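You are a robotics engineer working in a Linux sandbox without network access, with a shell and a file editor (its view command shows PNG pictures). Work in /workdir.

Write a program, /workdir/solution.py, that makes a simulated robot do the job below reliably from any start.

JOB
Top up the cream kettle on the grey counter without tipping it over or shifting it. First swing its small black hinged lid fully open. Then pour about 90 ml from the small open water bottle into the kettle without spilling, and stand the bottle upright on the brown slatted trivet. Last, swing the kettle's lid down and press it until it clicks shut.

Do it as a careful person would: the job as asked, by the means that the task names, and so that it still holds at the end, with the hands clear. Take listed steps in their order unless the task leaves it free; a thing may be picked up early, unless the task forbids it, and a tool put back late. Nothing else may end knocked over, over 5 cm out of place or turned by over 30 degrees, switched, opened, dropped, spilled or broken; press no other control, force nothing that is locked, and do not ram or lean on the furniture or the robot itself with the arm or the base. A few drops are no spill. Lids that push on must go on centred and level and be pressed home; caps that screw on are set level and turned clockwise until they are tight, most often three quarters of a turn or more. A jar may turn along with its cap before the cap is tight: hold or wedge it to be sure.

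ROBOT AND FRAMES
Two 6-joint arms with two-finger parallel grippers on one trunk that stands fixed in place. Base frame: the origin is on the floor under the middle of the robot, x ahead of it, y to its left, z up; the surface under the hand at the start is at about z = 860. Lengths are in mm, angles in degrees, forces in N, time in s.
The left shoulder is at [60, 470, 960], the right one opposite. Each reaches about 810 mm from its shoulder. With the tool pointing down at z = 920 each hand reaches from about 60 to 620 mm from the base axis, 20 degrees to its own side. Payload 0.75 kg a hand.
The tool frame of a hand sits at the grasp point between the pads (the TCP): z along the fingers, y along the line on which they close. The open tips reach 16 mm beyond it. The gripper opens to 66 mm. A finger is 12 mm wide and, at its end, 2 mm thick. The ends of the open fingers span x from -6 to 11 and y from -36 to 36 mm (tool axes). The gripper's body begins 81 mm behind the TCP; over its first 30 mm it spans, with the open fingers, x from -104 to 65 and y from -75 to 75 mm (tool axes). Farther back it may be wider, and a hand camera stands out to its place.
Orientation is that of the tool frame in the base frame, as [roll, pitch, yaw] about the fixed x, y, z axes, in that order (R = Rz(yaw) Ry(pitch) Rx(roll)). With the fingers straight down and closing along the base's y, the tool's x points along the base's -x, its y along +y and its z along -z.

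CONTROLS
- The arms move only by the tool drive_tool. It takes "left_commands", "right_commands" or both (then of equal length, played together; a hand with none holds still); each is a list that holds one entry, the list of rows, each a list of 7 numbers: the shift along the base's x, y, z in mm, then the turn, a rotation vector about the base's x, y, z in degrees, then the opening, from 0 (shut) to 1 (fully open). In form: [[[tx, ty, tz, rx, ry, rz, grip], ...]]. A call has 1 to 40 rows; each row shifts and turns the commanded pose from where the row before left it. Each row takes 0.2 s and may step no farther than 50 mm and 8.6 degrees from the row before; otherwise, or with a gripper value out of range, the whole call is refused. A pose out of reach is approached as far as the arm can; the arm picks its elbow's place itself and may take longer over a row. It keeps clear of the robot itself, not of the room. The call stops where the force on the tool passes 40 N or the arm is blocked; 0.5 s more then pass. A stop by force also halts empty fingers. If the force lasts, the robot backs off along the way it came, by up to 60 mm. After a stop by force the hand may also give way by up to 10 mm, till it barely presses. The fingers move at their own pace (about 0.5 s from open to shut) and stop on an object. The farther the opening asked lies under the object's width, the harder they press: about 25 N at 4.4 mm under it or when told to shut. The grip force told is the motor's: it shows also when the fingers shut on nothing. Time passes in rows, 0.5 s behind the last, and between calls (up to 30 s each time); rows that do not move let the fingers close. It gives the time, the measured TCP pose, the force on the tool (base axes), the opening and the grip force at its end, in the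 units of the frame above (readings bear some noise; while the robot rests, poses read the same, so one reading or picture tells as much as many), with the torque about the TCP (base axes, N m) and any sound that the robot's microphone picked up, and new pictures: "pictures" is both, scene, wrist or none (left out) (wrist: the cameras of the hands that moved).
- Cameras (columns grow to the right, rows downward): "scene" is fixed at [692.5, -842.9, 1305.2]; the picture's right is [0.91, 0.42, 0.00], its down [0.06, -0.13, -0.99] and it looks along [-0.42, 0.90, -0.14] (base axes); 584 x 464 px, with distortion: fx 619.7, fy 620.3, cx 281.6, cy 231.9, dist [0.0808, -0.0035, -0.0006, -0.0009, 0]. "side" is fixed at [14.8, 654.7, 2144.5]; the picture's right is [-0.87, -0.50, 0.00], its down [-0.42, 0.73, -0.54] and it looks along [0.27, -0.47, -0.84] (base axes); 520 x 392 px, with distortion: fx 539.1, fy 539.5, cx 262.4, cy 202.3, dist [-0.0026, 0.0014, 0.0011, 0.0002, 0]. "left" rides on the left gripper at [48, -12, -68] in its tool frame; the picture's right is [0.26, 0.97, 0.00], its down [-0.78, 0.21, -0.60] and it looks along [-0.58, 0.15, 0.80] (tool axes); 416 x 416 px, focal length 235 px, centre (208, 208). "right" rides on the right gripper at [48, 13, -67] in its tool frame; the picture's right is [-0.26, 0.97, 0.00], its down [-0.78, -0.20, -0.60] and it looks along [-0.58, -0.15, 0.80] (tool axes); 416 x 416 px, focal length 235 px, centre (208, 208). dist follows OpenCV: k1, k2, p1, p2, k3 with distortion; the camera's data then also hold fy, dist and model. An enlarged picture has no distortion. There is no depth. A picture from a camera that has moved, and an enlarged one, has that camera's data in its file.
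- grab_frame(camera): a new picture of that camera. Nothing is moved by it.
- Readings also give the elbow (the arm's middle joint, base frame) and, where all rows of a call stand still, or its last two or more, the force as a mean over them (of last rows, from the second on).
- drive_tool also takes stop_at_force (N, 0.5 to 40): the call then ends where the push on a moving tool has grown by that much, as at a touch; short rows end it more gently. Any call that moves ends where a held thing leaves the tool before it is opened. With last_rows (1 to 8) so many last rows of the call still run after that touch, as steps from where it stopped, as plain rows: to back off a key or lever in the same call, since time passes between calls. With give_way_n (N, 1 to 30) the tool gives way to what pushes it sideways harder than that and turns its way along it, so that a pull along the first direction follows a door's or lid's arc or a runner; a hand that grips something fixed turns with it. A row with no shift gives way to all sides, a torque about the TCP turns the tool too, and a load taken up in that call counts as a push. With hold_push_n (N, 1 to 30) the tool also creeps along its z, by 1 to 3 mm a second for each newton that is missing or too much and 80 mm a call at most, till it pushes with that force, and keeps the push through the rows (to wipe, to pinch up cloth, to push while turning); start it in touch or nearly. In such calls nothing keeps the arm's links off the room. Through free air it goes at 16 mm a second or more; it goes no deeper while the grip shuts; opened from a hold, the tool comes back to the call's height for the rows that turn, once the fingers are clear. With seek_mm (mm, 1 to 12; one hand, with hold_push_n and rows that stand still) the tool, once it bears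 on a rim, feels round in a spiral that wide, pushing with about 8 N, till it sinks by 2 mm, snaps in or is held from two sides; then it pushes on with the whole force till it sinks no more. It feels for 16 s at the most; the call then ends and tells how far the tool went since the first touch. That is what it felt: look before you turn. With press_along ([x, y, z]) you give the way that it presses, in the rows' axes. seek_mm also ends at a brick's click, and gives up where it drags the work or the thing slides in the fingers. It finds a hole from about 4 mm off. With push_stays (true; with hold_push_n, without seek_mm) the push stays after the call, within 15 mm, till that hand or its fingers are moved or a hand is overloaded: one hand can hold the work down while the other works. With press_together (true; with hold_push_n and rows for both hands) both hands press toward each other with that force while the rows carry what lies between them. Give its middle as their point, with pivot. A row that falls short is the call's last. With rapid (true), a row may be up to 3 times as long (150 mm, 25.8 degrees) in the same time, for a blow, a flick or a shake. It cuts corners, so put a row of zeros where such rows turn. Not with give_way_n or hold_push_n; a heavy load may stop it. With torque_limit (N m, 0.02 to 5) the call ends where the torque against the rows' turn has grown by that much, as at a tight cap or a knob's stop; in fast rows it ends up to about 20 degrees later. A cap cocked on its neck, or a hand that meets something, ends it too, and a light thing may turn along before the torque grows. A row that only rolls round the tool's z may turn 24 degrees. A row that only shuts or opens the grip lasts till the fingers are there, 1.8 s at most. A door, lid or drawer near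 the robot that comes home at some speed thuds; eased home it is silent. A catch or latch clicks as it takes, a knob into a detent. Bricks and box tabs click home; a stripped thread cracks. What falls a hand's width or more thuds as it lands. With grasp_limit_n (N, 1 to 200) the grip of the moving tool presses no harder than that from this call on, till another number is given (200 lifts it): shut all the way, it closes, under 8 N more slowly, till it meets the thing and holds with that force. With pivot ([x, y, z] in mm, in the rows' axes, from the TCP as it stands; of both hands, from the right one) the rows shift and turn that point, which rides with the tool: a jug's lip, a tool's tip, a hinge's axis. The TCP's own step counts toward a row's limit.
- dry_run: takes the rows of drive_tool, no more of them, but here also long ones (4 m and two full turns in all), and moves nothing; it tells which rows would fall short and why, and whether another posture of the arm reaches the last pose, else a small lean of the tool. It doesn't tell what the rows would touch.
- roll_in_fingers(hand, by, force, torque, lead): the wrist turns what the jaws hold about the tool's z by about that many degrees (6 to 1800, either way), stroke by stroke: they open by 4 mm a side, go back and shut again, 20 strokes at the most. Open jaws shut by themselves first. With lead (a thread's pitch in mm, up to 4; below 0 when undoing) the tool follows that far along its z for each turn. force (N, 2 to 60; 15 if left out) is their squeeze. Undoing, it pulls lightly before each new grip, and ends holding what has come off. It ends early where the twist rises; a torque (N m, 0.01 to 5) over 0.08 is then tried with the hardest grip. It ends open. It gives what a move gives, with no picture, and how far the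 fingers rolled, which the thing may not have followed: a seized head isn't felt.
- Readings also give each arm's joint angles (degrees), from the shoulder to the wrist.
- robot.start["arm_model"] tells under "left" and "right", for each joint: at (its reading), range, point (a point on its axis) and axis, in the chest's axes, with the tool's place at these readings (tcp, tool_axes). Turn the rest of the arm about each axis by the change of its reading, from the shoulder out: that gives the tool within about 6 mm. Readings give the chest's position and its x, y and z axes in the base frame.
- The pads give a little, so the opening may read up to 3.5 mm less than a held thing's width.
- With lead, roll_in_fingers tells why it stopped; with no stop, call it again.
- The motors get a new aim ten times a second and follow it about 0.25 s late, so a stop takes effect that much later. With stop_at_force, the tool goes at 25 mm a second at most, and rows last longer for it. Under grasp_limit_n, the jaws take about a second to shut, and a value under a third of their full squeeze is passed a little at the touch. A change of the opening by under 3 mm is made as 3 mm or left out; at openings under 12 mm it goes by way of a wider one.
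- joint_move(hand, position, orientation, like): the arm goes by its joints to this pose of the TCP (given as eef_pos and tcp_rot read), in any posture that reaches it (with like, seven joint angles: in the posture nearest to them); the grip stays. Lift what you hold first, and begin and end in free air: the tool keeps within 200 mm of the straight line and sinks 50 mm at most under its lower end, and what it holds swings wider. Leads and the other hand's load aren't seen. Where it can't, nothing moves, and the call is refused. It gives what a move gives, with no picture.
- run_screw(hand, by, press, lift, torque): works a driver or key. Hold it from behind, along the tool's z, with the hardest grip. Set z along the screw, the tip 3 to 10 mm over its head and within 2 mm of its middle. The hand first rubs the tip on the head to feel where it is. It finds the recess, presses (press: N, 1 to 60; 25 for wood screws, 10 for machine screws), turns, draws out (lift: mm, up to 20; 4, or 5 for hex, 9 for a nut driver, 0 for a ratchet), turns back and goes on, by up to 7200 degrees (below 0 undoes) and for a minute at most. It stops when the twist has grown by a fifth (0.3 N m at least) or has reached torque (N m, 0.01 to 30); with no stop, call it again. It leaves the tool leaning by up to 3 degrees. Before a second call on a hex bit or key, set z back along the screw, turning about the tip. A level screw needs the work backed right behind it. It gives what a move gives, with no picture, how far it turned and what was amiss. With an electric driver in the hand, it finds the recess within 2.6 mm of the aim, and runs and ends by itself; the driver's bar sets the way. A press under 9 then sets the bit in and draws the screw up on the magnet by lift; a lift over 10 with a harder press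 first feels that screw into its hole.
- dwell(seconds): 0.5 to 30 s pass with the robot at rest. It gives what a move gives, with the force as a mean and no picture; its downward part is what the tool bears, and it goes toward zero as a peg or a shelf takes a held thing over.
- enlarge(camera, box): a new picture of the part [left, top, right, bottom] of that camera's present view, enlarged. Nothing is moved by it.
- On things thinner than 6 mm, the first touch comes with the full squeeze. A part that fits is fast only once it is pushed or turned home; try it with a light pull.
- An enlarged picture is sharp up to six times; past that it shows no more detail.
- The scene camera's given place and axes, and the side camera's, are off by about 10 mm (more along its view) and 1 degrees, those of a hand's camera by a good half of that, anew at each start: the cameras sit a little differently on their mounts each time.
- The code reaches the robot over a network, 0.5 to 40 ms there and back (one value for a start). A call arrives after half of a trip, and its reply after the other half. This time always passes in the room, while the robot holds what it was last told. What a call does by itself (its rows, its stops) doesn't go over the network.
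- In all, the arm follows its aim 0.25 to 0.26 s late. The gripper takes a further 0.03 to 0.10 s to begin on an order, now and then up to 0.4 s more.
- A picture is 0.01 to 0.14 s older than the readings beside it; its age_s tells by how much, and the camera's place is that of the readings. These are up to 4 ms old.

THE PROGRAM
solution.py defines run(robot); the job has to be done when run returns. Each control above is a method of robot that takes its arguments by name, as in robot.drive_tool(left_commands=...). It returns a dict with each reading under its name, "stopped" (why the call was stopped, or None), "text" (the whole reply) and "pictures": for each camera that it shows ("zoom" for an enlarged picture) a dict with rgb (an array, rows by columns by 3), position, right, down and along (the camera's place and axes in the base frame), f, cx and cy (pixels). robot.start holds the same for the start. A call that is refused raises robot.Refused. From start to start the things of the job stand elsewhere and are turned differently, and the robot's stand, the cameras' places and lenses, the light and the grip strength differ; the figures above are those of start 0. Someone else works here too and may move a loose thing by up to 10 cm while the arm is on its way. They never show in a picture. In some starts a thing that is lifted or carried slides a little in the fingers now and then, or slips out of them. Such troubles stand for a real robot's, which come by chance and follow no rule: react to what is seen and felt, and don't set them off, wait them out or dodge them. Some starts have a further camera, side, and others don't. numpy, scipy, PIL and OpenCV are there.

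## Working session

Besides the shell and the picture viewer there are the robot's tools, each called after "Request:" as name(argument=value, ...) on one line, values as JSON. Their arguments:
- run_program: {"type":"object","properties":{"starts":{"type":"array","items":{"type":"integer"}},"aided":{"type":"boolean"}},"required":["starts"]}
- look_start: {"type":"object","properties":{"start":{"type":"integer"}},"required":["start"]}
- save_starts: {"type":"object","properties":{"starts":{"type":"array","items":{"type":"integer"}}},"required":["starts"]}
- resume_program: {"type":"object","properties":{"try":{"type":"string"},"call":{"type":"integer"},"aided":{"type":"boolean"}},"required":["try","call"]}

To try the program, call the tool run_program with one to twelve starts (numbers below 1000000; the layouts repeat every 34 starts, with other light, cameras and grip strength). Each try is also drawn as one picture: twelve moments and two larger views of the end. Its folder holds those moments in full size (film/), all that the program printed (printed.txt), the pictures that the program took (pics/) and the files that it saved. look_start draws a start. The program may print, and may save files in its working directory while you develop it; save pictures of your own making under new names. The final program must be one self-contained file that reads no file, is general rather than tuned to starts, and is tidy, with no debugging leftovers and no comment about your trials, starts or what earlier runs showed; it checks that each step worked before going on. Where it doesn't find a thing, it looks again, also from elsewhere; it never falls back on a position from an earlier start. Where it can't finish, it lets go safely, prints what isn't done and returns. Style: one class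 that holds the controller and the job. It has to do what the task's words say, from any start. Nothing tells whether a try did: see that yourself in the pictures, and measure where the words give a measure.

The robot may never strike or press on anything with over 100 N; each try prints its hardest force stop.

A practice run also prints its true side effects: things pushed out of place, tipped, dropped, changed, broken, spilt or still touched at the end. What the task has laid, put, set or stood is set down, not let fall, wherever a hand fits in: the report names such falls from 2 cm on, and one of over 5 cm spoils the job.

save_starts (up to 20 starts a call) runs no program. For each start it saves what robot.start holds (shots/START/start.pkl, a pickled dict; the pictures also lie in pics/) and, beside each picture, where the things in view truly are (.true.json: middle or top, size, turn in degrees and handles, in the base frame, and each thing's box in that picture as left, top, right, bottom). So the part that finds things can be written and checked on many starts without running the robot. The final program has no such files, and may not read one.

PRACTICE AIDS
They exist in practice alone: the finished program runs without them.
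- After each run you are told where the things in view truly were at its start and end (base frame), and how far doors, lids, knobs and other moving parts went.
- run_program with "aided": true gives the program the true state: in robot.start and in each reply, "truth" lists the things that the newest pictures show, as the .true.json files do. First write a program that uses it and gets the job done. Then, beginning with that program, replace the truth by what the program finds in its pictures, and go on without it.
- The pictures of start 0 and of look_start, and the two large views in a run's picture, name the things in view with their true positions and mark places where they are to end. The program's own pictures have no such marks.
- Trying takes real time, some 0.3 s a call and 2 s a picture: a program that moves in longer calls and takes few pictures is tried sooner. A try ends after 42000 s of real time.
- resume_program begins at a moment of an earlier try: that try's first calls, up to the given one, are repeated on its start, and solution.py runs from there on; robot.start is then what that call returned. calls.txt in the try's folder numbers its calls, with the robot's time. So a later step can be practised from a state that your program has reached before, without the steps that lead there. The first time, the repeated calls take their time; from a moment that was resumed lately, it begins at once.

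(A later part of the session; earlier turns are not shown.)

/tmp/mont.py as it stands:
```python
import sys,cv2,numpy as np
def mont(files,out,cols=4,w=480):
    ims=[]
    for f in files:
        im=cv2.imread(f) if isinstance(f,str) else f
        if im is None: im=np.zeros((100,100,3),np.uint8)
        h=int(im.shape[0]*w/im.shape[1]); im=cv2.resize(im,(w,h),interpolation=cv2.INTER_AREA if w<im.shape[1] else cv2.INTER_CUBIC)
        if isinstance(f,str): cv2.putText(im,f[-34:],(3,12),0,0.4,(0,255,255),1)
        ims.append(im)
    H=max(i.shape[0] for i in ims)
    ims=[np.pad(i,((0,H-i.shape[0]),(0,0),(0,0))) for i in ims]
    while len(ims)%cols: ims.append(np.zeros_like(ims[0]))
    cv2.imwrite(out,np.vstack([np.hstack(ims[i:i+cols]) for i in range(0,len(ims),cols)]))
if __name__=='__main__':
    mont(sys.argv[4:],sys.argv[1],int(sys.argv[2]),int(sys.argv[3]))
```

```bash
cd /workdir; cat > /tmp/tab.py <<'E'
import json,glob,pickle,sys
import numpy as np
L=np.array([60,470]);R=np.array([60,-470])
for s in sorted(int(x.split('/')[1]) for x in glob.glob('shots/*')):
    T={}
    for f in glob.glob(f'shots/{s}/pics/*.true.json'):
        for t in json.load(open(f))['things']:
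            T[t['name']]=t
    st=pickle.load(open(f'shots/{s}/start.pkl','rb'))
    g=lambda n,k:T.get(n,{}).get(k)
    k=np.array(g('kettle lid','centre')[:2]);b=np.array(g('small water bottle','centre')[:2]);t=np.array(g('metal trivet','centre')[:2])
    d=lambda p:'%4d/%4d'%(np.linalg.norm(p-L),np.linalg.norm(p-R))
    print('%2d'%s,'K',k.astype(int),int(g('kettle','yaw')),d(k),'| B',b.astype(int),d(b),'| T',t.astype(int),d(t),'| kb %d bt %d'%(np.linalg.norm(k-b),np.linalg.norm(b-t)),'side' in st['pictures'],[int(x) for x in (g('paper cup','centre') or [0,0])[:2]])
E
python3 /tmp/tab.py
cat > solution.py <<'E'
import json, pickle
import numpy as np
def run(robot):
    print([m for m in dir(robot) if not m.startswith('_')])
    import os; print(os.getcwd(), os.listdir('.'))
    s=robot.start
    print(json.dumps(s.get('truth'))[:3000])
    for cam in ('scene','side'):
        r=robot.grab_frame(camera=cam)
        print(r['text'])
        for t in r['truth']:
            if t['name'] in('small water bottle','kettle','metal trivet') and 'box' in t:
                print(t)
                l,tp,rr,b=t['box']; cx=(l+rr)/2; cy=(tp+b)/2; h=max(rr-l,b-tp)*0.65
                try:
                    z=robot.enlarge(camera=cam,box=[int(cx-h),int(cy-h),int(cx+h),int(cy+h)])
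                    print({k:(v if k!='rgb' else v.shape) for k,v in z['pictures']['zoom'].items()})
                except robot.Refused as e: print('refused',e)
E
```

```text
 0 K [423 -88] 46  665/ 526 | B [582 151]  611/ 811 | T [405 226]  422/ 776 | kb 287 bt 192 True [360, 650]
 1 K [ 514 -155] -151  772/ 552 | B [512  84]  594/ 714 | T [333 167]  407/ 693 | kb 239 bt 197 True [410, 450]
 2 K [ 600 -307] 103  946/ 564 | B [660 134]  687/ 851 | T [388 228]  407/ 771 | kb 445 bt 287 True [460, 500]
 3 K [ 620 -317] 178  965/ 580 | B [ 530 -128]  760/ 581 | T [418 187]  456/ 748 | kb 209 bt 334 True [460, 450]
 4 K [ 540 -237] 154  854/ 533 | B [602   7]  712/ 722 | T [444  15]  595/ 618 | kb 251 bt 158 True [410, 450]
 5 K [ 532 -242] 6  854/ 524 | B [475  46]  593/ 662 | T [334 282]  332/ 800 | kb 293 bt 274 True [410, 500]
 6 K [ 522 -128] -83  755/ 574 | B [364  55]  514/ 606 | T [399 270]  393/ 813 | kb 241 bt 217 True [360, 500]
 7 K [ 361 -162] 96  700/ 430 | B [569 112]  622/ 773 | T [353  87]  482/ 629 | kb 344 bt 217 True [360, 500]
 8 K [479  -9] 73  636/ 622 | B [502 226]  504/ 824 | T [350 419]  294/ 935 | kb 236 bt 245 True [410, 700]
 9 K [ 451 -226] -62  798/ 460 | B [531  -2]  666/ 663 | T [384 282]  374/ 818 | kb 237 bt 319 True [410, 500]
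10 K [ 497 -134] 101  745/ 551 | B [564  88]  632/ 751 | T [328 162]  408/ 686 | kb 231 bt 247 True [410, 500]
11 K [ 485 -219] 17  809/ 493 | B [464  23]  602/ 637 | T [336 199]  386/ 723 | kb 242 bt 217 True [410, 600]
12 K [489 -36] -167  663/ 610 | B [540 410]  483/1002 | T [318 401]  267/ 908 | kb 448 bt 222 True [410, 800]
13 K [ 395 -136] -156  692/ 473 | B [459  32]  592/ 641 | T [399 201]  432/ 751 | kb 179 bt 179 True [360, 550]
14 K [445 -89] -152  678/ 541 | B [637 281]  607/ 947 | T [453 368]  406/ 925 | kb 416 bt 203 True [460, 650]
15 K [470 -47] -77  659/ 589 | B [530 201]  541/ 819 | T [286 223]  334/ 728 | kb 255 bt 244 True [360, 550]
16 K [568 -98] -179  762/ 629 | B [594 140]  627/ 810 | T [392 122]  480/ 678 | kb 239 bt 202 True [460, 500]
17 K [463 -16] -15  631/ 607 | B [362 193]  409/ 728 | T [440 414]  384/ 962 | kb 232 bt 234 True [410, 700]
18 K [562 -55] 90  726/ 651 | B [421  60]  546/ 641 | T [405 265]  401/ 811 | kb 181 bt 205 True [410, 550]
19 K [ 389 -144] 159  696/ 463 | B [582   8]  697/ 707 | T [427 262]  421/ 818 | kb 245 bt 297 True [410, 500]
20 K [ 602 -180] 18  846/ 614 | B [625   3]  733/ 736 | T [544 217]  546/ 840 | kb 184 bt 228 True [510, 500]
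21 K [ 596 -302] -170  939/ 561 | B [444 -29]  629/ 584 | T [380 147]  454/ 695 | kb 312 bt 187 True [460, 450]
22 K [435 -45] -89  637/ 566 | B [364 156]  437/ 695 | T [308 282]  311/ 791 | kb 213 bt 137 True [360, 650]
23 K [504   7] -157  641/ 651 | B [303 177]  380/ 691 | T [332 434]  274/ 944 | kb 263 bt 258 True [360, 650]
24 K [414 -56] -79  634/ 544 | B [533 347]  488/ 944 | T [322 457]  262/ 963 | kb 420 bt 237 True [410, 700]
25 K [ 570 -239] 83  873/ 559 | B [390 -43]  609/ 539 | T [477 123]  542/ 724 | kb 266 bt 187 True [410, 450]
26 K [506 -46] -129  682/ 615 | B [569 129]  612/ 786 | T [357 280]  352/ 806 | kb 185 bt 260 True [360, 550]
27 K [ 626 -188] 163  867/ 632 | B [636 136]  665/ 836 | T [433 257]  429/ 817 | kb 324 bt 236 True [460, 500]
28 K [482  -5] -101  635/ 627 | B [506 326]  468/ 912 | T [341 450]  281/ 961 | kb 331 bt 206 True [360, 750]
29 K [ 635 -216] 101  895/ 628 | B [437  -5]  606/ 598 | T [403 193]  440/ 746 | kb 289 bt 200 True [460, 450]
30 K [ 542 -264] -4  878/ 524 | B [524  69]  613/ 711 | T [467 252]  461/ 828 | kb 333 bt 191 True [460, 550]
31 K [ 373 -196] 129  735/ 415 | B [475  46]  593/ 662 | T [371 292]  358/ 823 | kb 262 bt 267 True [360, 550]
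32 K [412 -35] 41  615/ 559 | B [472 334]  433/ 903 | T [285 334]  262/ 834 | kb 373 bt 187 True [360, 750]
33 K [526 -44] 71  693/ 631 | B [609 326]  567/ 966 | T [354 349]  317/ 870 | kb 379 bt 256 True [410, 700]
34 K [423 -88] 46  665/ 526 | B [582 151]  611/ 811 | T [405 226]  422/ 776 | kb 287 bt 192 True [360, 650]
35 K [ 514 -155] -151  772/ 552 | B [512  84]  594/ 714 | T [333 167]  407/ 693 | kb 239 bt 197 True [410, 450]
36 K [ 600 -307] 103  946/ 564 | B [660 134]  687/ 851 | T [388 228]  407/ 771 | kb 445 bt 287 True [460, 500]
37 K [ 620 -317] 178  965/ 580 | B [ 530 -128]  760/ 581 | T [418 187]  456/ 748 | kb 209 bt 334 True [460, 450]
```

Request:
run_program(starts=[5], aided=true)

```text
start 5: the program ran to its end; ended at 0 s after 2 calls; force stops 0; side effects: none; picture: runs/003_start5/film.png
truly, at the start (base frame, mm): kettle lid middle [532.0, -242.0, 1059.0], turned to -0.0 degrees (shut 0.0, open 82.0); small water bottle middle [475.0, 46.0, 964.0], turned 9.0 degrees; kettle middle [560.0, -240.0, 958.0], turned 6.0 degrees; metal trivet middle [334.0, 282.0, 864.0], turned 147.0 degrees; paper cup middle [410.0, 500.0, 890.0], turned 0.0 degrees; bottle cap middle [550.0, 635.0, 1159.0], turned -10.0 degrees; plastic beaker middle [550.0, 635.0, 1145.0], turned 5.0 degrees; tall water bottle middle [550.0, 635.0, 1006.0], turned -10.0 degrees; bottle cap middle [585.0, 750.0, 1174.0], turned -40.0 degrees; washing machine power button middle [309.0, 522.0, 760.0], slid to -0.0 (shut 0.0, open 2.0); washing machine start button middle [309.0, 417.0, 760.0], slid to -0.0 (shut 0.0, open 2.0); kettle switch middle [595.0, -333.0, 882.0], turned to -0.0 degrees (shut 0.0, open 14.0); coffee cup middle [576.0,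 -660.0, 888.0], turned -110.0 degrees; washing machine program dial middle [301.0, 677.0, 776.0], turned to -0.0 degrees (shut 0.0, open 315.0); grey-capped bottle middle [585.0, 750.0, 1014.0], turned -40.0 degrees; left hot plate heat dial middle [653.0, -485.0, 903.0], turned to 210.0 degrees (shut 210.0, open 0.0)
truly, at the end (base frame, mm): kettle lid middle [532.0, -242.0, 1059.0], turned to -0.0 degrees (shut 0.0, open 82.0); small water bottle middle [475.0, 46.0, 964.0], turned 9.0 degrees; kettle middle [560.0, -240.0, 958.0], turned 6.0 degrees; metal trivet middle [334.0, 282.0, 864.0], turned 147.0 degrees; paper cup middle [410.0, 500.0, 890.0], turned 0.0 degrees; bottle cap middle [550.0, 635.0, 1159.0], turned -10.0 degrees; plastic beaker middle [550.0, 635.0, 1145.0], turned 5.0 degrees; tall water bottle middle [550.0, 635.0, 1006.0], turned -10.0 degrees; bottle cap middle [585.0, 750.0, 1174.0], turned -40.0 degrees; washing machine power button middle [309.0, 522.0, 760.0], slid to -0.0 (shut 0.0, open 2.0); washing machine start button middle [309.0, 417.0, 760.0], slid to -0.0 (shut 0.0, open 2.0); kettle switch middle [595.0, -333.0, 882.0], turned to -0.0 degrees (shut 0.0, open 14.0); coffee cup middle [576.0, -660.0, 888.0], turned -110.0 degrees; washing machine program dial middle [301.0, 677.0, 776.0], turned to -0.0 degrees (shut 0.0, open 315.0); grey-capped bottle middle [585.0, 750.0, 1014.0], turned -40.0 degrees; left hot plate heat dial middle [653.0, -485.0, 903.0], turned to 210.0 degrees (shut 210.0, open 0.0)
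truly, parts that move: kettle lid turns from 0 (shut) to 82 (open) degrees: -0 at the start, -0 to -0 on the way, -0 at the end; washing machine power button slides from 0 (shut) to 2 (open) mm: -0 at the start, -0 to -0 on the way, -0 at the end; washing machine start button slides from 0 (shut) to 2 (open) mm: -0 at the start, -0 to -0 on the way, -0 at the end; kettle switch turns from 0 (shut) to 14 (open) degrees: -0 at the start, -0 to -0 on the way, -0 at the end; washing machine program dial turns from 0 (shut) to 315 (open) degrees: -0 at the start, -0 to -0 on the way, -0 at the end; left hot plate heat dial turns from 210 (shut) to 0 (open) degrees: 210 at the start, 210 to 210 on the way, 210 at the end
, 46.0, 964.0], "size": [62.0, 62.0, 208.0], "yaw": 9.0, "tilt": 0, "foot_top_z": [860.0, 1068.0]}, {"name": "kettle", "centre": [560.0, -240.0, 958.0], "size": [219.0, 156.0, 196.0], "yaw": 6.0, "tilt": 0, "foot_top_z": [860.0, 1056.0], "handles": [[653.0, -230.0, 973.0]]}, {"name": "metal trivet", "centre": [334.0, 282.0, 864.0], "size": [170.0, 150.0, 8.0], "yaw": 147.0, "tilt": 0, "foot_top_z": [860.0, 868.0]}, {"name": "paper cup", "centre": [410.0, 500.0, 890.0], "size": [66.0, 66.0, 80.0], "yaw": 0.0, "tilt": 0, "foot_top_z": [850.0, 930.0]}, {"name": "bottle cap", "centre": [550.0, 635.0, 1159.0], "size": [33.0, 33.0, 14.0], "yaw": -10.0, "tilt": 0, "foot_top_z": [1152.0, 1166.0]}, {"name": "plastic beaker", "centre": [550.0, 635.0, 1145.0], "size": [72.0, 72.0, 85.0], "yaw": 5.0, "tilt": 180, "foot_top_z": [1102.0, 1187.0]}, {"name": "tall water bottle", "centre": [550.0, 635.0, 1006.0], "size": [88.0, 88.0, 313.0], "yaw": -10.0, "tilt": 0, "foot_top_z": [850.0, 1163.0]}, {"name": "bottle cap", "centre": [585.0, 750.0, 1174.0], "size": [33.0, 33.0, 14.0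], "yaw": -40.0, "tilt": 0, "foot_top_z": [1167.0, 1181.0]}, {"name": "washing machine power button", "centre": [309.0, 522.0, 760.0], "handles": [[307.0, 522.0, 760.0]], "moves": "slides", "axis": [1.0, 0.0, 0.0], "now": -0.0, "shut_open": [0.0, 2.0]}, {"name": "washing machine start button", "centre": [309.0, 417.0, 760.0], "handles": [[307.0, 417.0, 760.0]], "moves": "slides", "axis": [1.0, 0.0, 0.0], "now": -0.0, "shut_open": [0.0, 2.0]}, {"name": "kettle switch", "centre": [595.0, -333.0, 882.0], "handles": [[598.0, -337.0, 886.0]], "moves": "turns", "axis": [0.81, 0.59, 0.0], "pivot": [572.0, -301.0, 882.0], "now": -0.0, "shut_open": [0.0, 14.0]}, {"name": "coffee cup", "centre": [576.0, -660.0, 888.0], "size": [86.0, 64.0, 55.0], "yaw": -110.0, "tilt": 0, "foot_top_z": [860.0, 915.0]}, {"name": "washing machine program dial", "centre": [301.0, 677.0, 776.0], "handles": [[299.0, 677.0, 776.0]], "moves": "turns", "axis": [1.0, 0.0, 0.0], "pivot": [311.0, 677.0, 776.0], "now": -0.0, "shut_open": [0.0, 315.0]}, {"name": "grey-capped bottle", "centre": [585.0, 750.0, 1014.0], "size": [88.0, 88.0, 328.0], "yaw": -40.0, "tilt": 0, "foot_top_z": [850.0, 1178.0]}, {"name": "left hot plate heat dial", "centre": [653.0, -485.0, 903.0], "handles": [[655.0, -485.0, 903.0]], "moves": "turns", "axis": [-0.98, 0.0, 0.18], "pivot": [664.0, -485.0, 901.0], "now": 210.0, "shut_open": [210.0, 0.0]}]
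taken
taken
```

```bash
cd /workdir; ls -R runs/003_start5 | head -40; head -c 900 runs/003_start5/printed.txt; cat runs/003_start5/calls.txt
```

```text
runs/003_start5:
calls.txt
film
film.png
pics
printed.txt
solution.py

runs/003_start5/film:
00_0s.png
01_0s.png
02_0s.png
03_0s.png
04_0s.png
05_0s.png
06_0s.png
07_0s.png
08_0s.png
09_0s.png
10_0s.png
11_0s.png

runs/003_start5/pics:
000_left.json
000_left.png
000_right.json
000_right.png
000_scene.json
000_scene.png
000_side.json
000_side.png
001_scene.json
001_scene.png
002_side.json
002_side.png
['Refused', 'start']
/workdir/runs/003_start5 ['.link', 'solution.py', 'printed.txt', 'pics']
[{"name": "kettle lid", "centre": [532.0, -242.0, 1059.0], "handles": [[516.0, -244.0, 1082.0]], "moves": "turns", "axis": [-0.11, 0.99, 0.0], "pivot": [590.0, -236.0, 1059.0], "now": -0.0, "shut_open": [0.0, 82.0]}, {"name": "small water bottle", "centre": [475.0, 46.0, 964.0], "size": [62.0, 62.0, 208.0], "yaw": 9.0, "tilt": 0, "foot_top_z": [860.0, 1068.0]}, {"name": "kettle", "centre": [560.0, -240.0, 958.0], "size": [219.0, 156.0, 196.0], "yaw": 6.0, "tilt": 0, "foot_top_z": [860.0, 1056.0], "handles": [[653.0, -230.0, 973.0]]}, {"name": "metal trivet", "centre": [334.0, 282.0, 864.0], "size": [170.0, 150.0, 8.0], "yaw": 147.0, "tilt": 0, "foot_top_z": [860.0, 868.0]}, {"name": "paper cup", "centre": [410.0, 500.0, 890.0], "size": [66.0, 66.0, 80.0], "yaw": 0.0, "tilt": 0, "foot_top_z": [851 0.1 s grab_frame
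2 0.1 s grab_frame
```

```bash
mkdir -p /workdir/dev; cd /workdir/dev; cat > kin.py <<'E'
import math, json, pickle, time
import numpy as np
import cv2
from scipy.spatial.transform import Rotation as Rot
A=np.array
def Rz(a):
    c,s=math.cos(math.radians(a)),math.sin(math.radians(a)); return A([[c,-s,0],[s,c,0],[0,0,1.]])
def Ry(a):
    c,s=math.cos(math.radians(a)),math.sin(math.radians(a)); return A([[c,0,s],[0,1.,0],[-s,0,c]])
def Rx(a):
    c,s=math.cos(math.radians(a)),math.sin(math.radians(a)); return A([[1.,0,0],[0,c,-s],[0,s,c]])
def rpy2R(r): return Rot.from_euler('xyz',r,degrees=True).as_matrix()
def R2rpy(R):
    import warnings
    with warnings.catch_warnings():
        warnings.simplefilter('ignore'); return Rot.from_matrix(R).as_euler('xyz',degrees=True)
def rv(R): return Rot.from_matrix(R).as_rotvec(degrees=True)
def Rv(v): return Rot.from_rotvec(A(v,float),degrees=True).as_matrix()
def unit(v): v=A(v,float); return v/np.linalg.norm(v)
SH={'left':A([60.,470,960]),'right':A([60.,-470,960])}
SG={'left':A([-1,1,1,-1,1,-1.]),'right':np.ones(6)}
LO=A([-175,-104,2,-175,-105,-175.]);HI=A([175,70,178,175,126,175.])
LT=199.7
def q_of(r,h): q=r[h+'_joint angles']; return A([q[0],q[1],q[3],q[4],q[5],q[6]])*SG[h]
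def like(q,h): q=q*SG[h]; return [float(x) for x in (q[0],q[1],0,q[2],q[3],q[4],q[5])]
def fk(q,h):
    R1=Rz(q[0]); e=SH[h]+R1@Ry(q[1])@A([60,0,300.]); R3=R1@Ry(q[1]+q[2]); w=e+R3[:,2]*300
    R=R3@Rz(q[3])@Ry(q[4])@Rz(q[5]); return w+LT*R[:,2],R
def ik(p,R,h):
    w=p-LT*R[:,2]-SH[h]; d=np.linalg.norm(w); a=math.hypot(60,300); b=300.
    if d>a+b-1: return []
    q1=math.degrees(math.atan2(w[1],w[0])); el=math.degrees(math.atan2(math.hypot(w[0],w[1]),w[2]))
    al=math.degrees(math.acos((a*a+d*d-b*b)/(2*a*d))); be=180-math.degrees(math.acos((a*a+b*b-d*d)/(2*a*b)))
    o=math.degrees(math.atan2(60,300)); q2=el-al-o; q3=be+o
    M=(Rz(q1)@Ry(q2+q3)).T@R; out=[]
    for s in (1,-1):
        q5=s*math.degrees(math.acos(np.clip(M[2,2],-1,1))); q4=math.degrees(math.atan2(s*M[1,2],s*M[0,2])); q6=math.degrees(math.atan2(s*M[2,1],-s*M[2,0]))
        q=A([q1,q2,q3,q4,q5,q6])
        if np.all(q>=LO) and np.all(q<=HI): out.append(q)
    return out
CAMP={'left':A([48,-12,-68.]),'right':A([48,13,-67.])}
CAMR={'left':A([[0.258,0.966,0],[-0.776,0.207,-0.596],[-0.576,0.154,0.803]]).T,'right':A([[-0.258,0.966,0],[-0.776,-0.207,-0.596],[-0.576,-0.154,0.803]]).T}
def frame(z,xhint):
    z=unit(z); x=unit(A(xhint,float)-z*np.dot(xhint,z)); return np.stack([x,np.cross(z,x),z],1)
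def camR(p): return np.stack([p['right'],p['down'],p['along']],1)
def project(p,X):
    c=(np.atleast_2d(X)-p['position'])@camR(p); x=c[:,0]/c[:,2]; y=c[:,1]/c[:,2]
    if 'dist' in p and p['dist'] is not None:
        k1,k2,p1,p2,k3=p['dist']; r2=x*x+y*y; f=1+k1*r2+k2*r2*r2+k3*r2**3
        x,y=x*f+2*p1*x*y+p2*(r2+2*x*x),y*f+p1*(r2+2*y*y)+2*p2*x*y
    return np.stack([p['f']*x+p['cx'],p.get('fy',p['f'])*y+p['cy']],1)
def look_pose(h,eye,target,spin=0.):
    """tool pose whose camera is at eye and looks at target; spin=0: tool x as downward as possible"""
    al=unit(A(target,float)-eye); up=A([0,0,1.])
    if abs(al[2])>0.98: up=unit(np.r_[(A(eye)-SH[h])[:2],0])
    dn=unit(up-al*(up@al)); Rc=np.stack([np.cross(dn,al),dn,al],1)
    Rc=Rv(al*spin)@Rc; u,_,vt=np.linalg.svd(CAMR[h]); R=Rc@(u@vt).T
    return A(eye,float)-R@CAMP[h],R
class Dev:
    def __init__(s,robot):
        s.r=robot; s.last=robot.start; s.log=[]
        s.cmd={h:s.pose(h) for h in SH}; s.g={h:s.last[h+'_opening']/66 for h in SH}
    def pose(s,h): return A(s.last[h+'_eef_pos'],float),rpy2R(s.last[h+'_tcp_rot'])
    def upd(s,r):
        s.last={**s.last,**{k:v for k,v in r.items() if k!='pictures'}}; return r
    def path(s,h,poses,g=None,**kw):
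        if g is not None: s.g[h]=g
        p0,R0=s.cmd[h]; rows=[]
        for p,R in poses:
            rows.append([*map(float,p-p0),*map(float,rv(R@R0.T)),float(min(1,s.g[h]))]); p0,R0=p,R
        s.cmd[h]=(p0,R0)
        for i in range(0,len(rows),40):
            r=s.upd(s.r.drive_tool(**{h+'_commands':[rows[i:i+40]]},**kw))
            if r['stopped']: print('STOPPED',r['stopped']); s.cmd[h]=s.pose(h); break
        return r
    def line(s,h,p,R=None,g=None,step=25,rstep=6,hold=0,**kw):
        p0,R0=s.cmd[h]; p=A(p,float); R=R0 if R is None else R; v=rv(R@R0.T)
        n=max(1,int(math.ceil(max(np.linalg.norm(p-p0)/step,np.linalg.norm(v)/rstep))))
        return s.path(h,[(p0+(p-p0)*i/n,Rv(v*i/n)@R0) for i in range(1,n+1)]+[(p,R)]*hold,g,**kw)
    def jmove(s,h,p,R,q=None):
        if q is None:
            qs=ik(p,R,h); q0=q_of(s.last,h)
            if not qs: print('no ik',h,p); return None
            q=min(qs,key=lambda q:np.abs(q-q0).sum())
        try: r=s.upd(s.r.joint_move(hand=h,position=[float(x) for x in p],orientation=[float(x) for x in R2rpy(R)],like=like(q,h)))
        except s.r.Refused as e: print('refused',e); return None
        s.cmd[h]=(A(p,float),R); return r
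    def show(s,h,tag=''):
        p,R=s.pose(h); pc,Rc=s.cmd[h]; L=s.last
        print(tag,h,'t',L['t'],'p',p,'err',np.round(p-pc,1),'rerr',np.round(rv(R@Rc.T),1),'F',L[h+'_wrist_force'],'T',L[h+'_wrist_torque'],'op',L[h+'_opening'],L[h+'_grip_force'],'q',q_of(L,h))
    def pic(s,cam,tag=''):
        r=s.r.grab_frame(camera=cam); p=r['pictures'][cam]; s.log.append(dict(tag=tag,cam=cam,pic=p,state=dict(s.last),truth=r.get('truth'))); return p
    def zoom(s,cam,box,tag=''):
        try: r=s.r.enlarge(camera=cam,box=[int(round(b)) for b in box])
        except s.r.Refused as e: print('refused',e); return None
        p=r['pictures']['zoom']; s.log.append(dict(tag=tag,cam=cam,zoom=box,pic=p,state=dict(s.last),truth=r.get('truth'))); return p
    def zoom_at(s,cam,pic,X,rad,tag=''):
        u,v=project(pic,X)[0]; h=pic['f']*rad/((A(X)-pic['position'])@pic['along']); H,W=pic['rgb'].shape[:2]
        return s.zoom(cam,[max(0,u-h),max(0,v-h),min(W,u+h),min(H,v+h)],tag)
    def save(s): pickle.dump(s.log,open('log.pkl','wb'))
    def truth(s):
        T={}
        for t in s.r.start['truth']: T.setdefault(t['name'],t)
        return T
E
cat > e1.py <<'E'
def run(robot):
    d=Dev(robot); T=d.truth()
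    K=A(T['kettle lid']['centre']); B=A(T['small water bottle']['centre'])
    for cam in ('scene','side'):
        p=robot.start['pictures'][cam]
        z=d.zoom_at(cam,p,B,130,'b'); z=d.zoom_at(cam,p,K-[0,0,80],160,'k')
        if z: print({k:(v if k!='rgb' else v.shape) for k,v in z.items()})
    h='right'
    r=d.line(h,d.cmd[h][0]); d.show(h); print(r['text']); d.line(h,d.cmd[h][0]); d.show(h)
    d.line(h,d.cmd[h][0]+[0,0,100]); d.show(h); d.line(h,d.cmd[h][0]); d.show(h)
    for eye,tg in ((K+[-120,-90,220],K),(K+[-200,-150,80],K-[0,0,60]),(K+[-80,-250,60],K-[0,0,60])):
        p,R=look_pose(h,eye,tg); r=d.jmove(h,p,R)
        if r: d.show(h); pc=d.pic(h,'k'); d.zoom_at(h,pc,tg,130,'k')
    print(r['text'] if r else '')
    h='left'
    for eye,tg in ((B+[-150,170,250],B),(B+[-170,190,40],B+[0,0,30]),(B+[-130,150,0],B+[0,0,40])):
        p,R=look_pose(h,eye,tg); r=d.jmove(h,p,R)
        if r: d.show(h); pc=d.pic(h,'b'); d.zoom_at(h,pc,B,125,'b')
    d.save()
E
cat kin.py e1.py > ../solution.py
```

```text
(no output)
```

Request:
run_program(starts=[5], aided=true)

```text
start 5: the program ran to its end; ended at 13 s after 23 calls; force stops 0; side effects: none; picture: runs/004_start5/film.png
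truly, at the start (base frame, mm): kettle lid middle [532.0, -242.0, 1059.0], turned to -0.0 degrees (shut 0.0, open 82.0); small water bottle middle [475.0, 46.0, 964.0], turned 9.0 degrees; kettle middle [560.0, -240.0, 958.0], turned 6.0 degrees; metal trivet middle [334.0, 282.0, 864.0], turned 147.0 degrees; paper cup middle [410.0, 500.0, 890.0], turned 0.0 degrees; bottle cap middle [550.0, 635.0, 1159.0], turned -10.0 degrees; plastic beaker middle [550.0, 635.0, 1145.0], turned 5.0 degrees; tall water bottle middle [550.0, 635.0, 1006.0], turned -10.0 degrees; bottle cap middle [585.0, 750.0, 1174.0], turned -40.0 degrees; washing machine power button middle [309.0, 522.0, 760.0], slid to -0.0 (shut 0.0, open 2.0); washing machine start button middle [309.0, 417.0, 760.0], slid to -0.0 (shut 0.0, open 2.0); kettle switch middle [595.0, -333.0, 882.0], turned to -0.0 degrees (shut 0.0, open 14.0); coffee cup middle [576.0, -660.0, 888.0], turned -110.0 degrees; washing machine program dial middle [301.0, 677.0, 776.0], turned to -0.0 degrees (shut 0.0, open 315.0); grey-capped bottle middle [585.0, 750.0, 1014.0], turned -40.0 degrees; left hot plate heat dial middle [653.0, -485.0, 903.0], turned to 210.0 degrees (shut 210.0, open 0.0)
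truly, at the end (base frame, mm): kettle lid middle [532.0, -242.0, 1059.0], turned to -0.0 degrees (shut 0.0, open 82.0); small water bottle middle [475.0, 46.0, 964.0], turned 9.0 degrees; kettle middle [560.0, -240.0, 958.0], turned 6.0 degrees; metal trivet middle [334.0, 282.0, 864.0], turned 147.0 degrees; kettle switch middle [595.0, -333.0, 882.0], turned to -0.0 degrees (shut 0.0, open 14.0); bottle cap middle [600.0, 230.0, 867.0], turned 0.0 degrees; left hot plate heat dial middle [653.0, -485.0, 903.0], turned to 210.0 degrees (shut 210.0, open 0.0); paper cup middle [410.0, 500.0, 890.0], turned 0.0 degrees; hot plate middle [795.0, -600.0, 902.0], turned -90.0 degrees; standing mirror middle [796.0, 123.0, 1084.0], turned -92.0 degrees; kettle base middle [816.0, -246.0, 871.0], turned 60.0 degrees
truly, parts that move: kettle lid turns from 0 (shut) to 82 (open) degrees: -0 at the start, -0 to -0 on the way, -0 at the end; washing machine power button slides from 0 (shut) to 2 (open) mm: -0 at the start, -0 to -0 on the way, -0 at the end; washing machine start button slides from 0 (shut) to 2 (open) mm: -0 at the start, -0 to -0 on the way, -0 at the end; kettle switch turns from 0 (shut) to 14 (open) degrees: -0 at the start, -0 to -0 on the way, -0 at the end; washing machine program dial turns from 0 (shut) to 315 (open) degrees: -0 at the start, -0 to -0 on the way, -0 at the end; left hot plate heat dial turns from 210 (shut) to 0 (open) degrees: 210 at the start, 210 to 210 on the way, 210 at the end

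right_joint angles: [-0.1, -19.2, 0.0, 90.8, 0.1, 108.9, 0.1]
right_elbow: [17.1, -470.1, 1262.8]
right joints allow a turn about the tool's z of: [170.0, -170.0]
chest position: [-0.1, 0.1, 960.1]
chest axes: [[1.0, 0.0, 0.0], [0.0, 1.0, 0.0], [0.0, 0.0, 1.0]]
 right t 1.6 p [ 300.4 -470.1 1158.2] err [0.  0.1 0.2] rerr [0. 0. 0.] F [-3.5, 0.7, -3.7] T [-0.08, -0.21, -0.06] op 66.0 0.0 q [-1.000e-01 -1.920e+01  9.080e+01  1.000e-01  1.089e+02  1.000e-01]
 right t 3.0 p [ 298.7 -470.2 1239.5] err [ -1.7   0.  -18.5] rerr [ 0.   0.1 -0. ] F [-10.4, -1.7, -18.0] T [-0.07, -0.32, -0.04] op 66.0 0.0 q [-1.000e-01 -1.200e+01  6.670e+01  1.000e-01  1.258e+02  2.000e-01]
 right t 3.7 p [ 298.7 -470.2 1239.8] err [ -1.7   0.  -18.2] rerr [ 0.   0.1 -0. ] F [-11.3, -1.0, -17.1] T [-0.03, -0.34, -0.04] op 66.0 0.0 q [-1.000e-01 -1.200e+01  6.660e+01  1.000e-01  1.259e+02  2.000e-01]
no ik right [ 449.70096793 -303.93366669 1210.05859044]
 right t 5.5 p [ 393.8 -348.8 1088.9] err [ 3.5 -0.3 -9.3] rerr [-0.6  1.6 -0.2] F [15.1, 2.4, 8.3] T [-0.21, 0.33, 0.04] op 66.0 0.1 q [ 15.2 -14.3 102.7   8.9  70.9 -37.8]
 right t 7.0 p [ 472.8 -419.5 1078.3] err [-2.5  0.3 -6. ] rerr [-0.6  1.2 -0.2] F [-15.1, 1.8, -8.3] T [-0.18, -0.28, -0.19] op 66.0 0.1 q [ -5.8   5.7  83.9  27.6  85.6 -93.6]
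t: 7.0
left_eef_pos: [300.4, 469.3, 1157.7]
left_tcp_rot: [179.9, -0.5, -179.9]
left_wrist_force: [-0.5, 1.5, -0.3]
left_wrist_torque: [-0.11, -0.23, -0.07]
left_opening: 66.0
left_grip_force: 0.1
left_joint angles: [0.2, -19.2, 0.0, 90.8, -0.1, 109.0, 0.2]
left_elbow: [18.3, 470.0, 1262.9]
right_eef_pos: [472.8, -419.5, 1078.3]
right_tcp_rot: [-173.3, 27.2, -91.6]
right_wrist_force: [-15.1, 1.8, -8.3]
right_wrist_torque: [-0.18, -0.28, -0.19]
right_opening: 66.0
right_grip_force: 0.1
right_joint angles: [-5.8, 5.7, 0.0, 83.9, 27.6, 85.6, -93.6]
right_elbow: [148.1, -479.3, 1253.0]
chest position: [-0.1, 0.1, 960.1]
chest axes: [[1.0, 0.0, 0.0], [0.0, 1.0, 0.0], [0.0, 0.0, 1.0]]
 left t 8.7 p [ 361.2  176.3 1145.4] err [-0.2  2.7 -5.8] rerr [0.8 0.9 0.4] F [-13.1, 12.5, -13.0] T [0.32, 0.33, 0.02] op 66.0 0.0 q [-44.1  12.9  56.6  -0.5 106.2  19. ]
 left t 11.3 p [359.9 170.7 987.8] err [ -0.5  -2.2 -12.1] rerr [ 1.2  1.7 -0.4] F [9.3, -11.1, -0.2] T [0.24, 0.25, -0.18] op 66.0 0.1 q [-42.7  -9.  128.4 -22.1  12.6  40.1]
 left t 13.0 p [397.7 134.3 976.8] err [-0.8  1.2 -3. ] rerr [0.6 0.2 0.1] F [-2.5, -1.2, 6.2] T [0.29, 0.26, 0.24] op 66.0 0.0 q [-42.4   1.7 128.6  22.5 -15.4  -3.6]
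```

```bash
cd /workdir; cp /tmp/mont.py dev/mont.py; head -c 900 runs/004_start5/printed.txt; ls runs/004_start5/pics | grep png | tr '\n' ' '; python3 dev/mont.py /tmp/a.png 4 480 $(ls runs/004_start5/pics/*.png | grep -v 000_)
```

```text
{'position': array([  688.3, -1180.6,  1458.8]), 'right': array([0.9675, 0.2527, 0.    ]), 'down': array([ 0.0676, -0.2588, -0.9636]), 'along': array([-0.2435,  0.9323, -0.2674]), 'f': 1525.9, 'cx': 166.8, 'cy': -73.5, 'age_s': 0.031, 'rgb': (462, 584, 3)}
{'position': array([-499.3, -645.5, 1761.5]), 'right': array([ 0.5964, -0.8027,  0.    ]), 'down': array([-0.3917, -0.291 , -0.8729]), 'along': array([ 0.7006,  0.5206, -0.488 ]), 'f': 1614.0, 'cx': -96.6, 'cy': -2.1, 'age_s': 0.039, 'rgb': (392, 520, 3)}
 right t 0.9 p [ 300.4 -470.1 1158.1] err [0.  0.1 0.1] rerr [0. 0. 0.] F [-2.4, 1.6, -4.8] T [-0.12, -0.22, -0.03] op 66.0 0.0 q [-1.000e-01 -1.920e+01  9.080e+01  1.000e-01  1.089e+02  1.000e-01]
t: 0.9
left_eef_pos: [300.5, 469.5, 1157.6]
left_tcp_rot: [-180.0, -0.5, -179.9]
left_wrist_force: [-1.1, 1.7, -1.3]
left_mean force: [-0.77, 1.77, -2.19]
left_wrist_torque: [-0.12, -0.34, 000_left.png 000_right.png 000_scene.png 000_side.png 001_zoom.png 002_zoom.png 003_zoom.png 004_zoom.png 011_right.png 012_zoom.png 014_right.png 015_zoom.png 017_left.png 018_zoom.png 021_left.png 022_zoom.png 024_left.png 025_zoom.png 
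```

View /tmp/a.png

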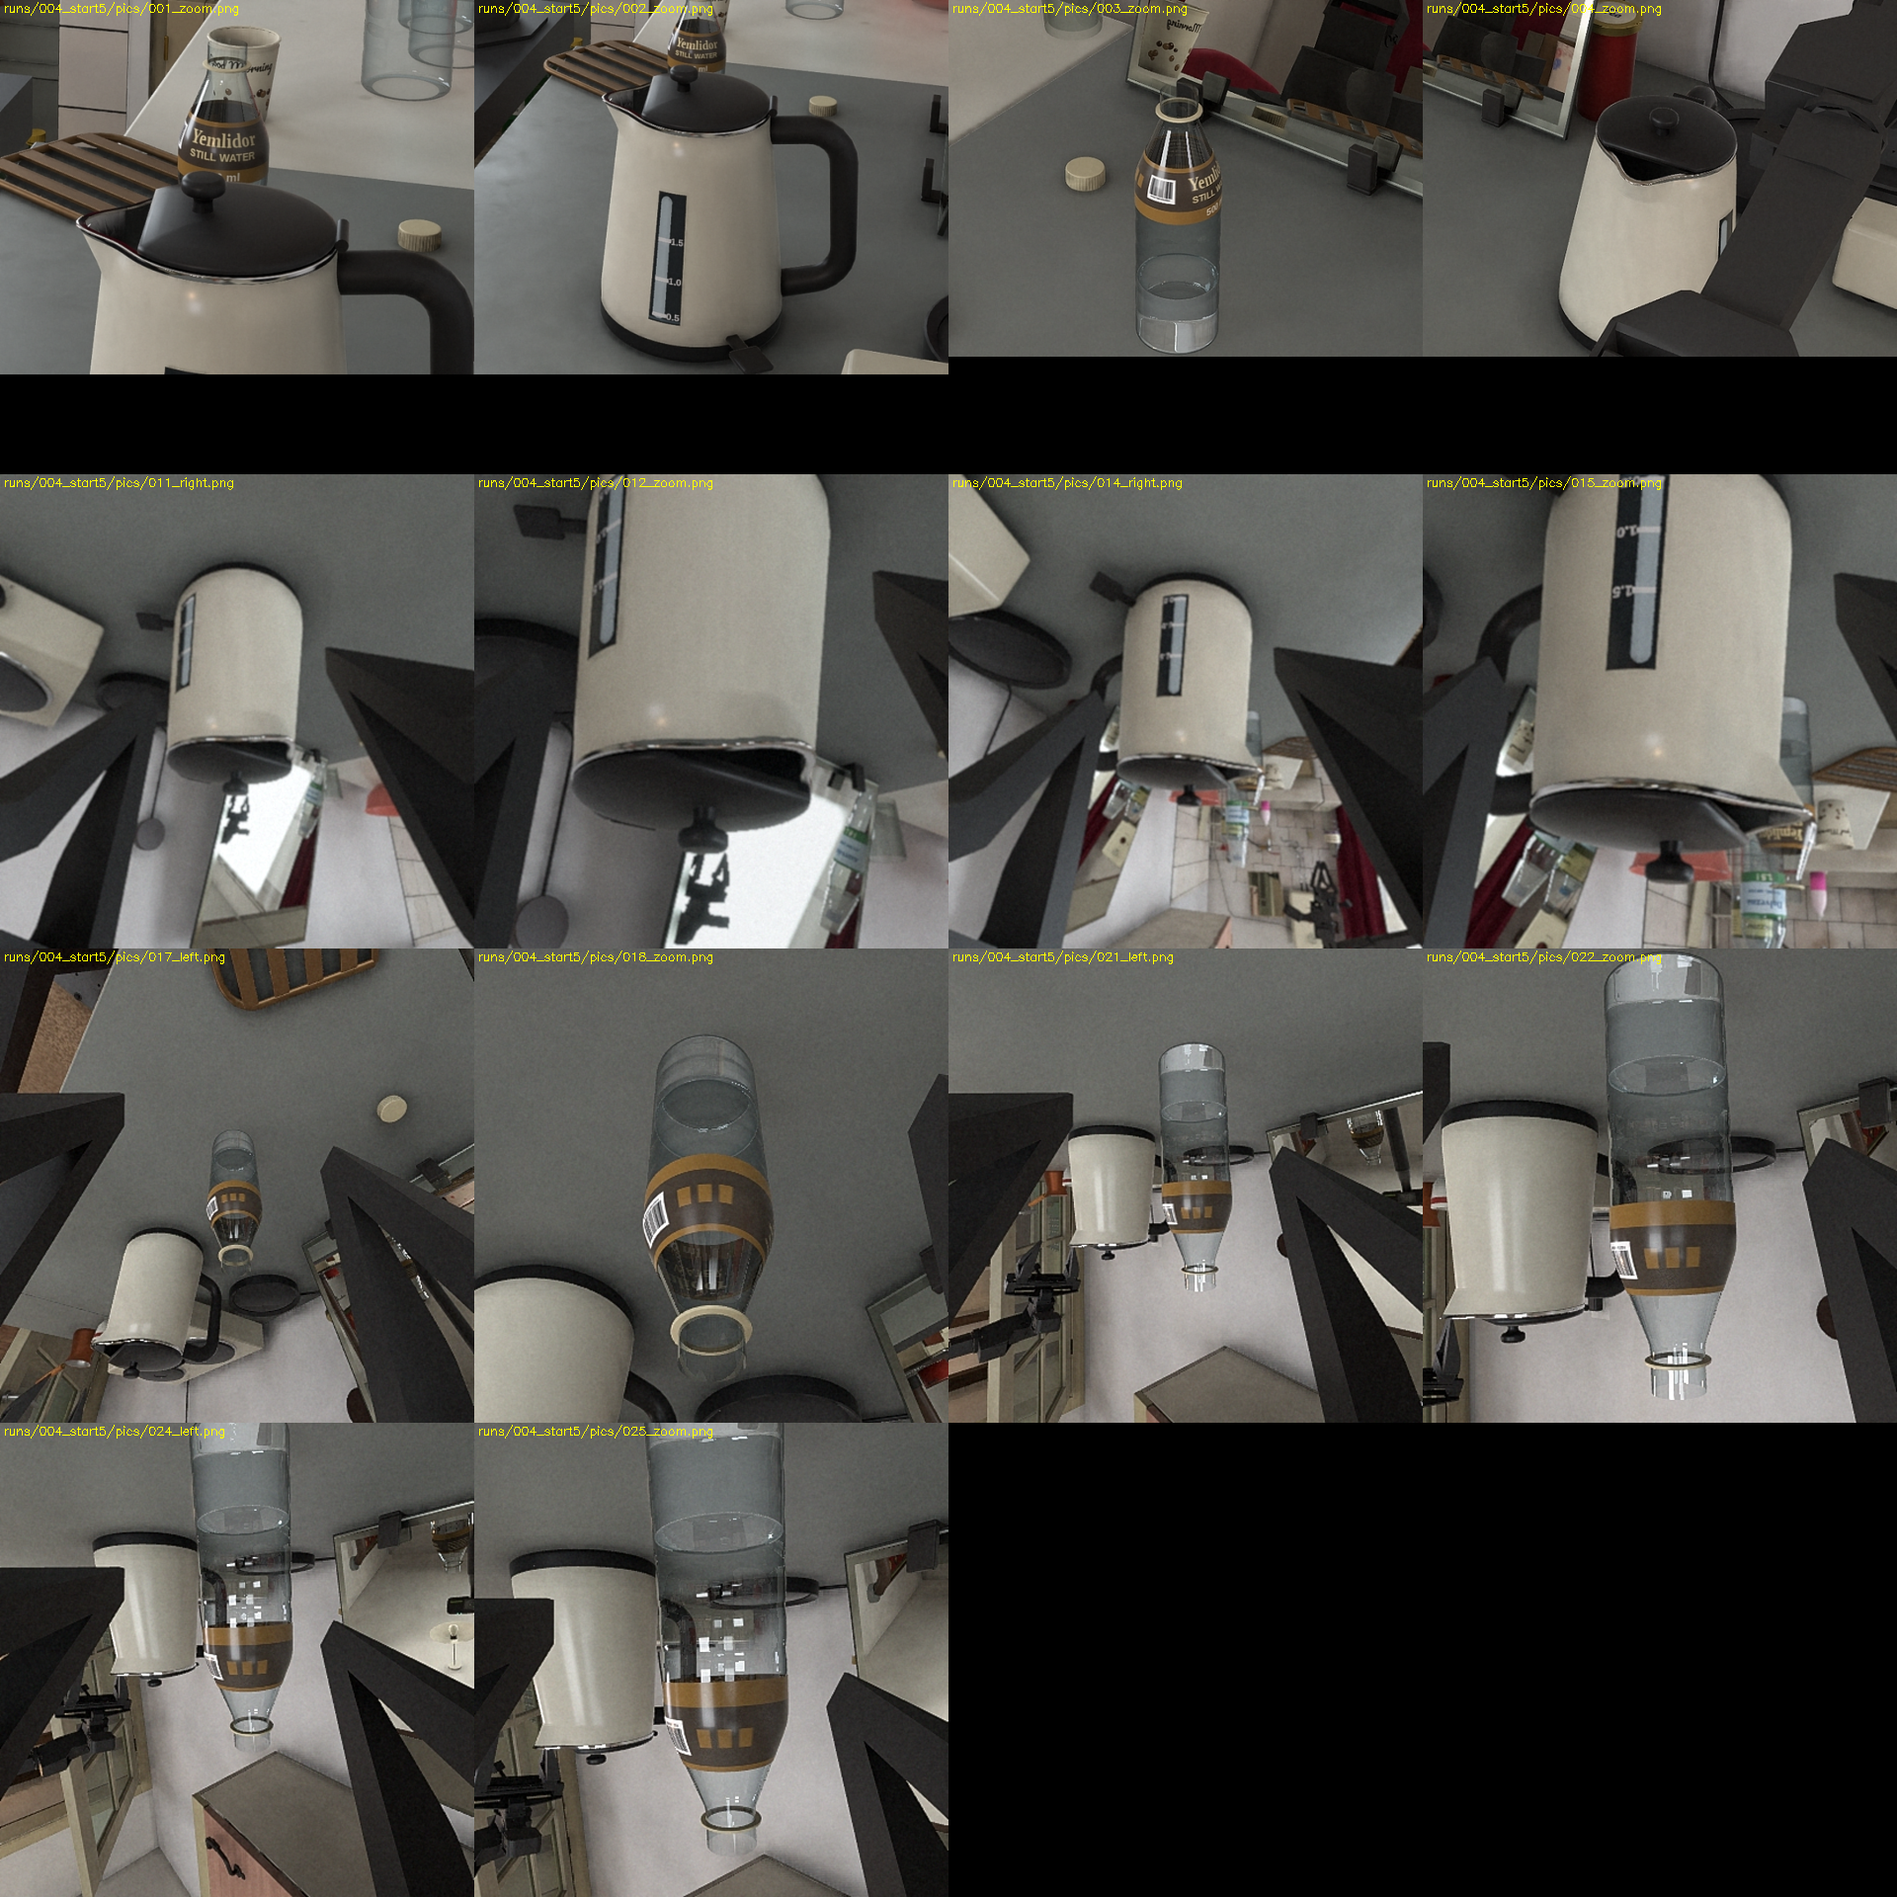

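```bash
cd /workdir; python3 -c "
import cv2,numpy as np
a=[cv2.resize(cv2.imread(f'runs/004_start5/pics/{n}_zoom.png')[::-1,::-1],(900,900),interpolation=cv2.INTER_CUBIC)[:,220:680] for n in ('018','022','025')]
b=cv2.resize(cv2.imread('runs/004_start5/pics/003_zoom.png'),None,fx=2.296,fy=2.296,interpolation=cv2.INTER_CUBIC)[:900,350:800]
cv2.imwrite('/tmp/a.png',np.hstack(a+[b]))
"; cat runs/004_start5/pics/022_zoom.json
```

```text
{"position": [304.7, 233.6, 994.7], "right": [0.7501, 0.6612, -0.0062], "down": [0.0524, -0.05, 0.9974], "along": [0.6592, -0.7485, -0.0721], "f": 423.8, "cx": 201.7, "cy": 228.7, "age_s": 0.053}
```

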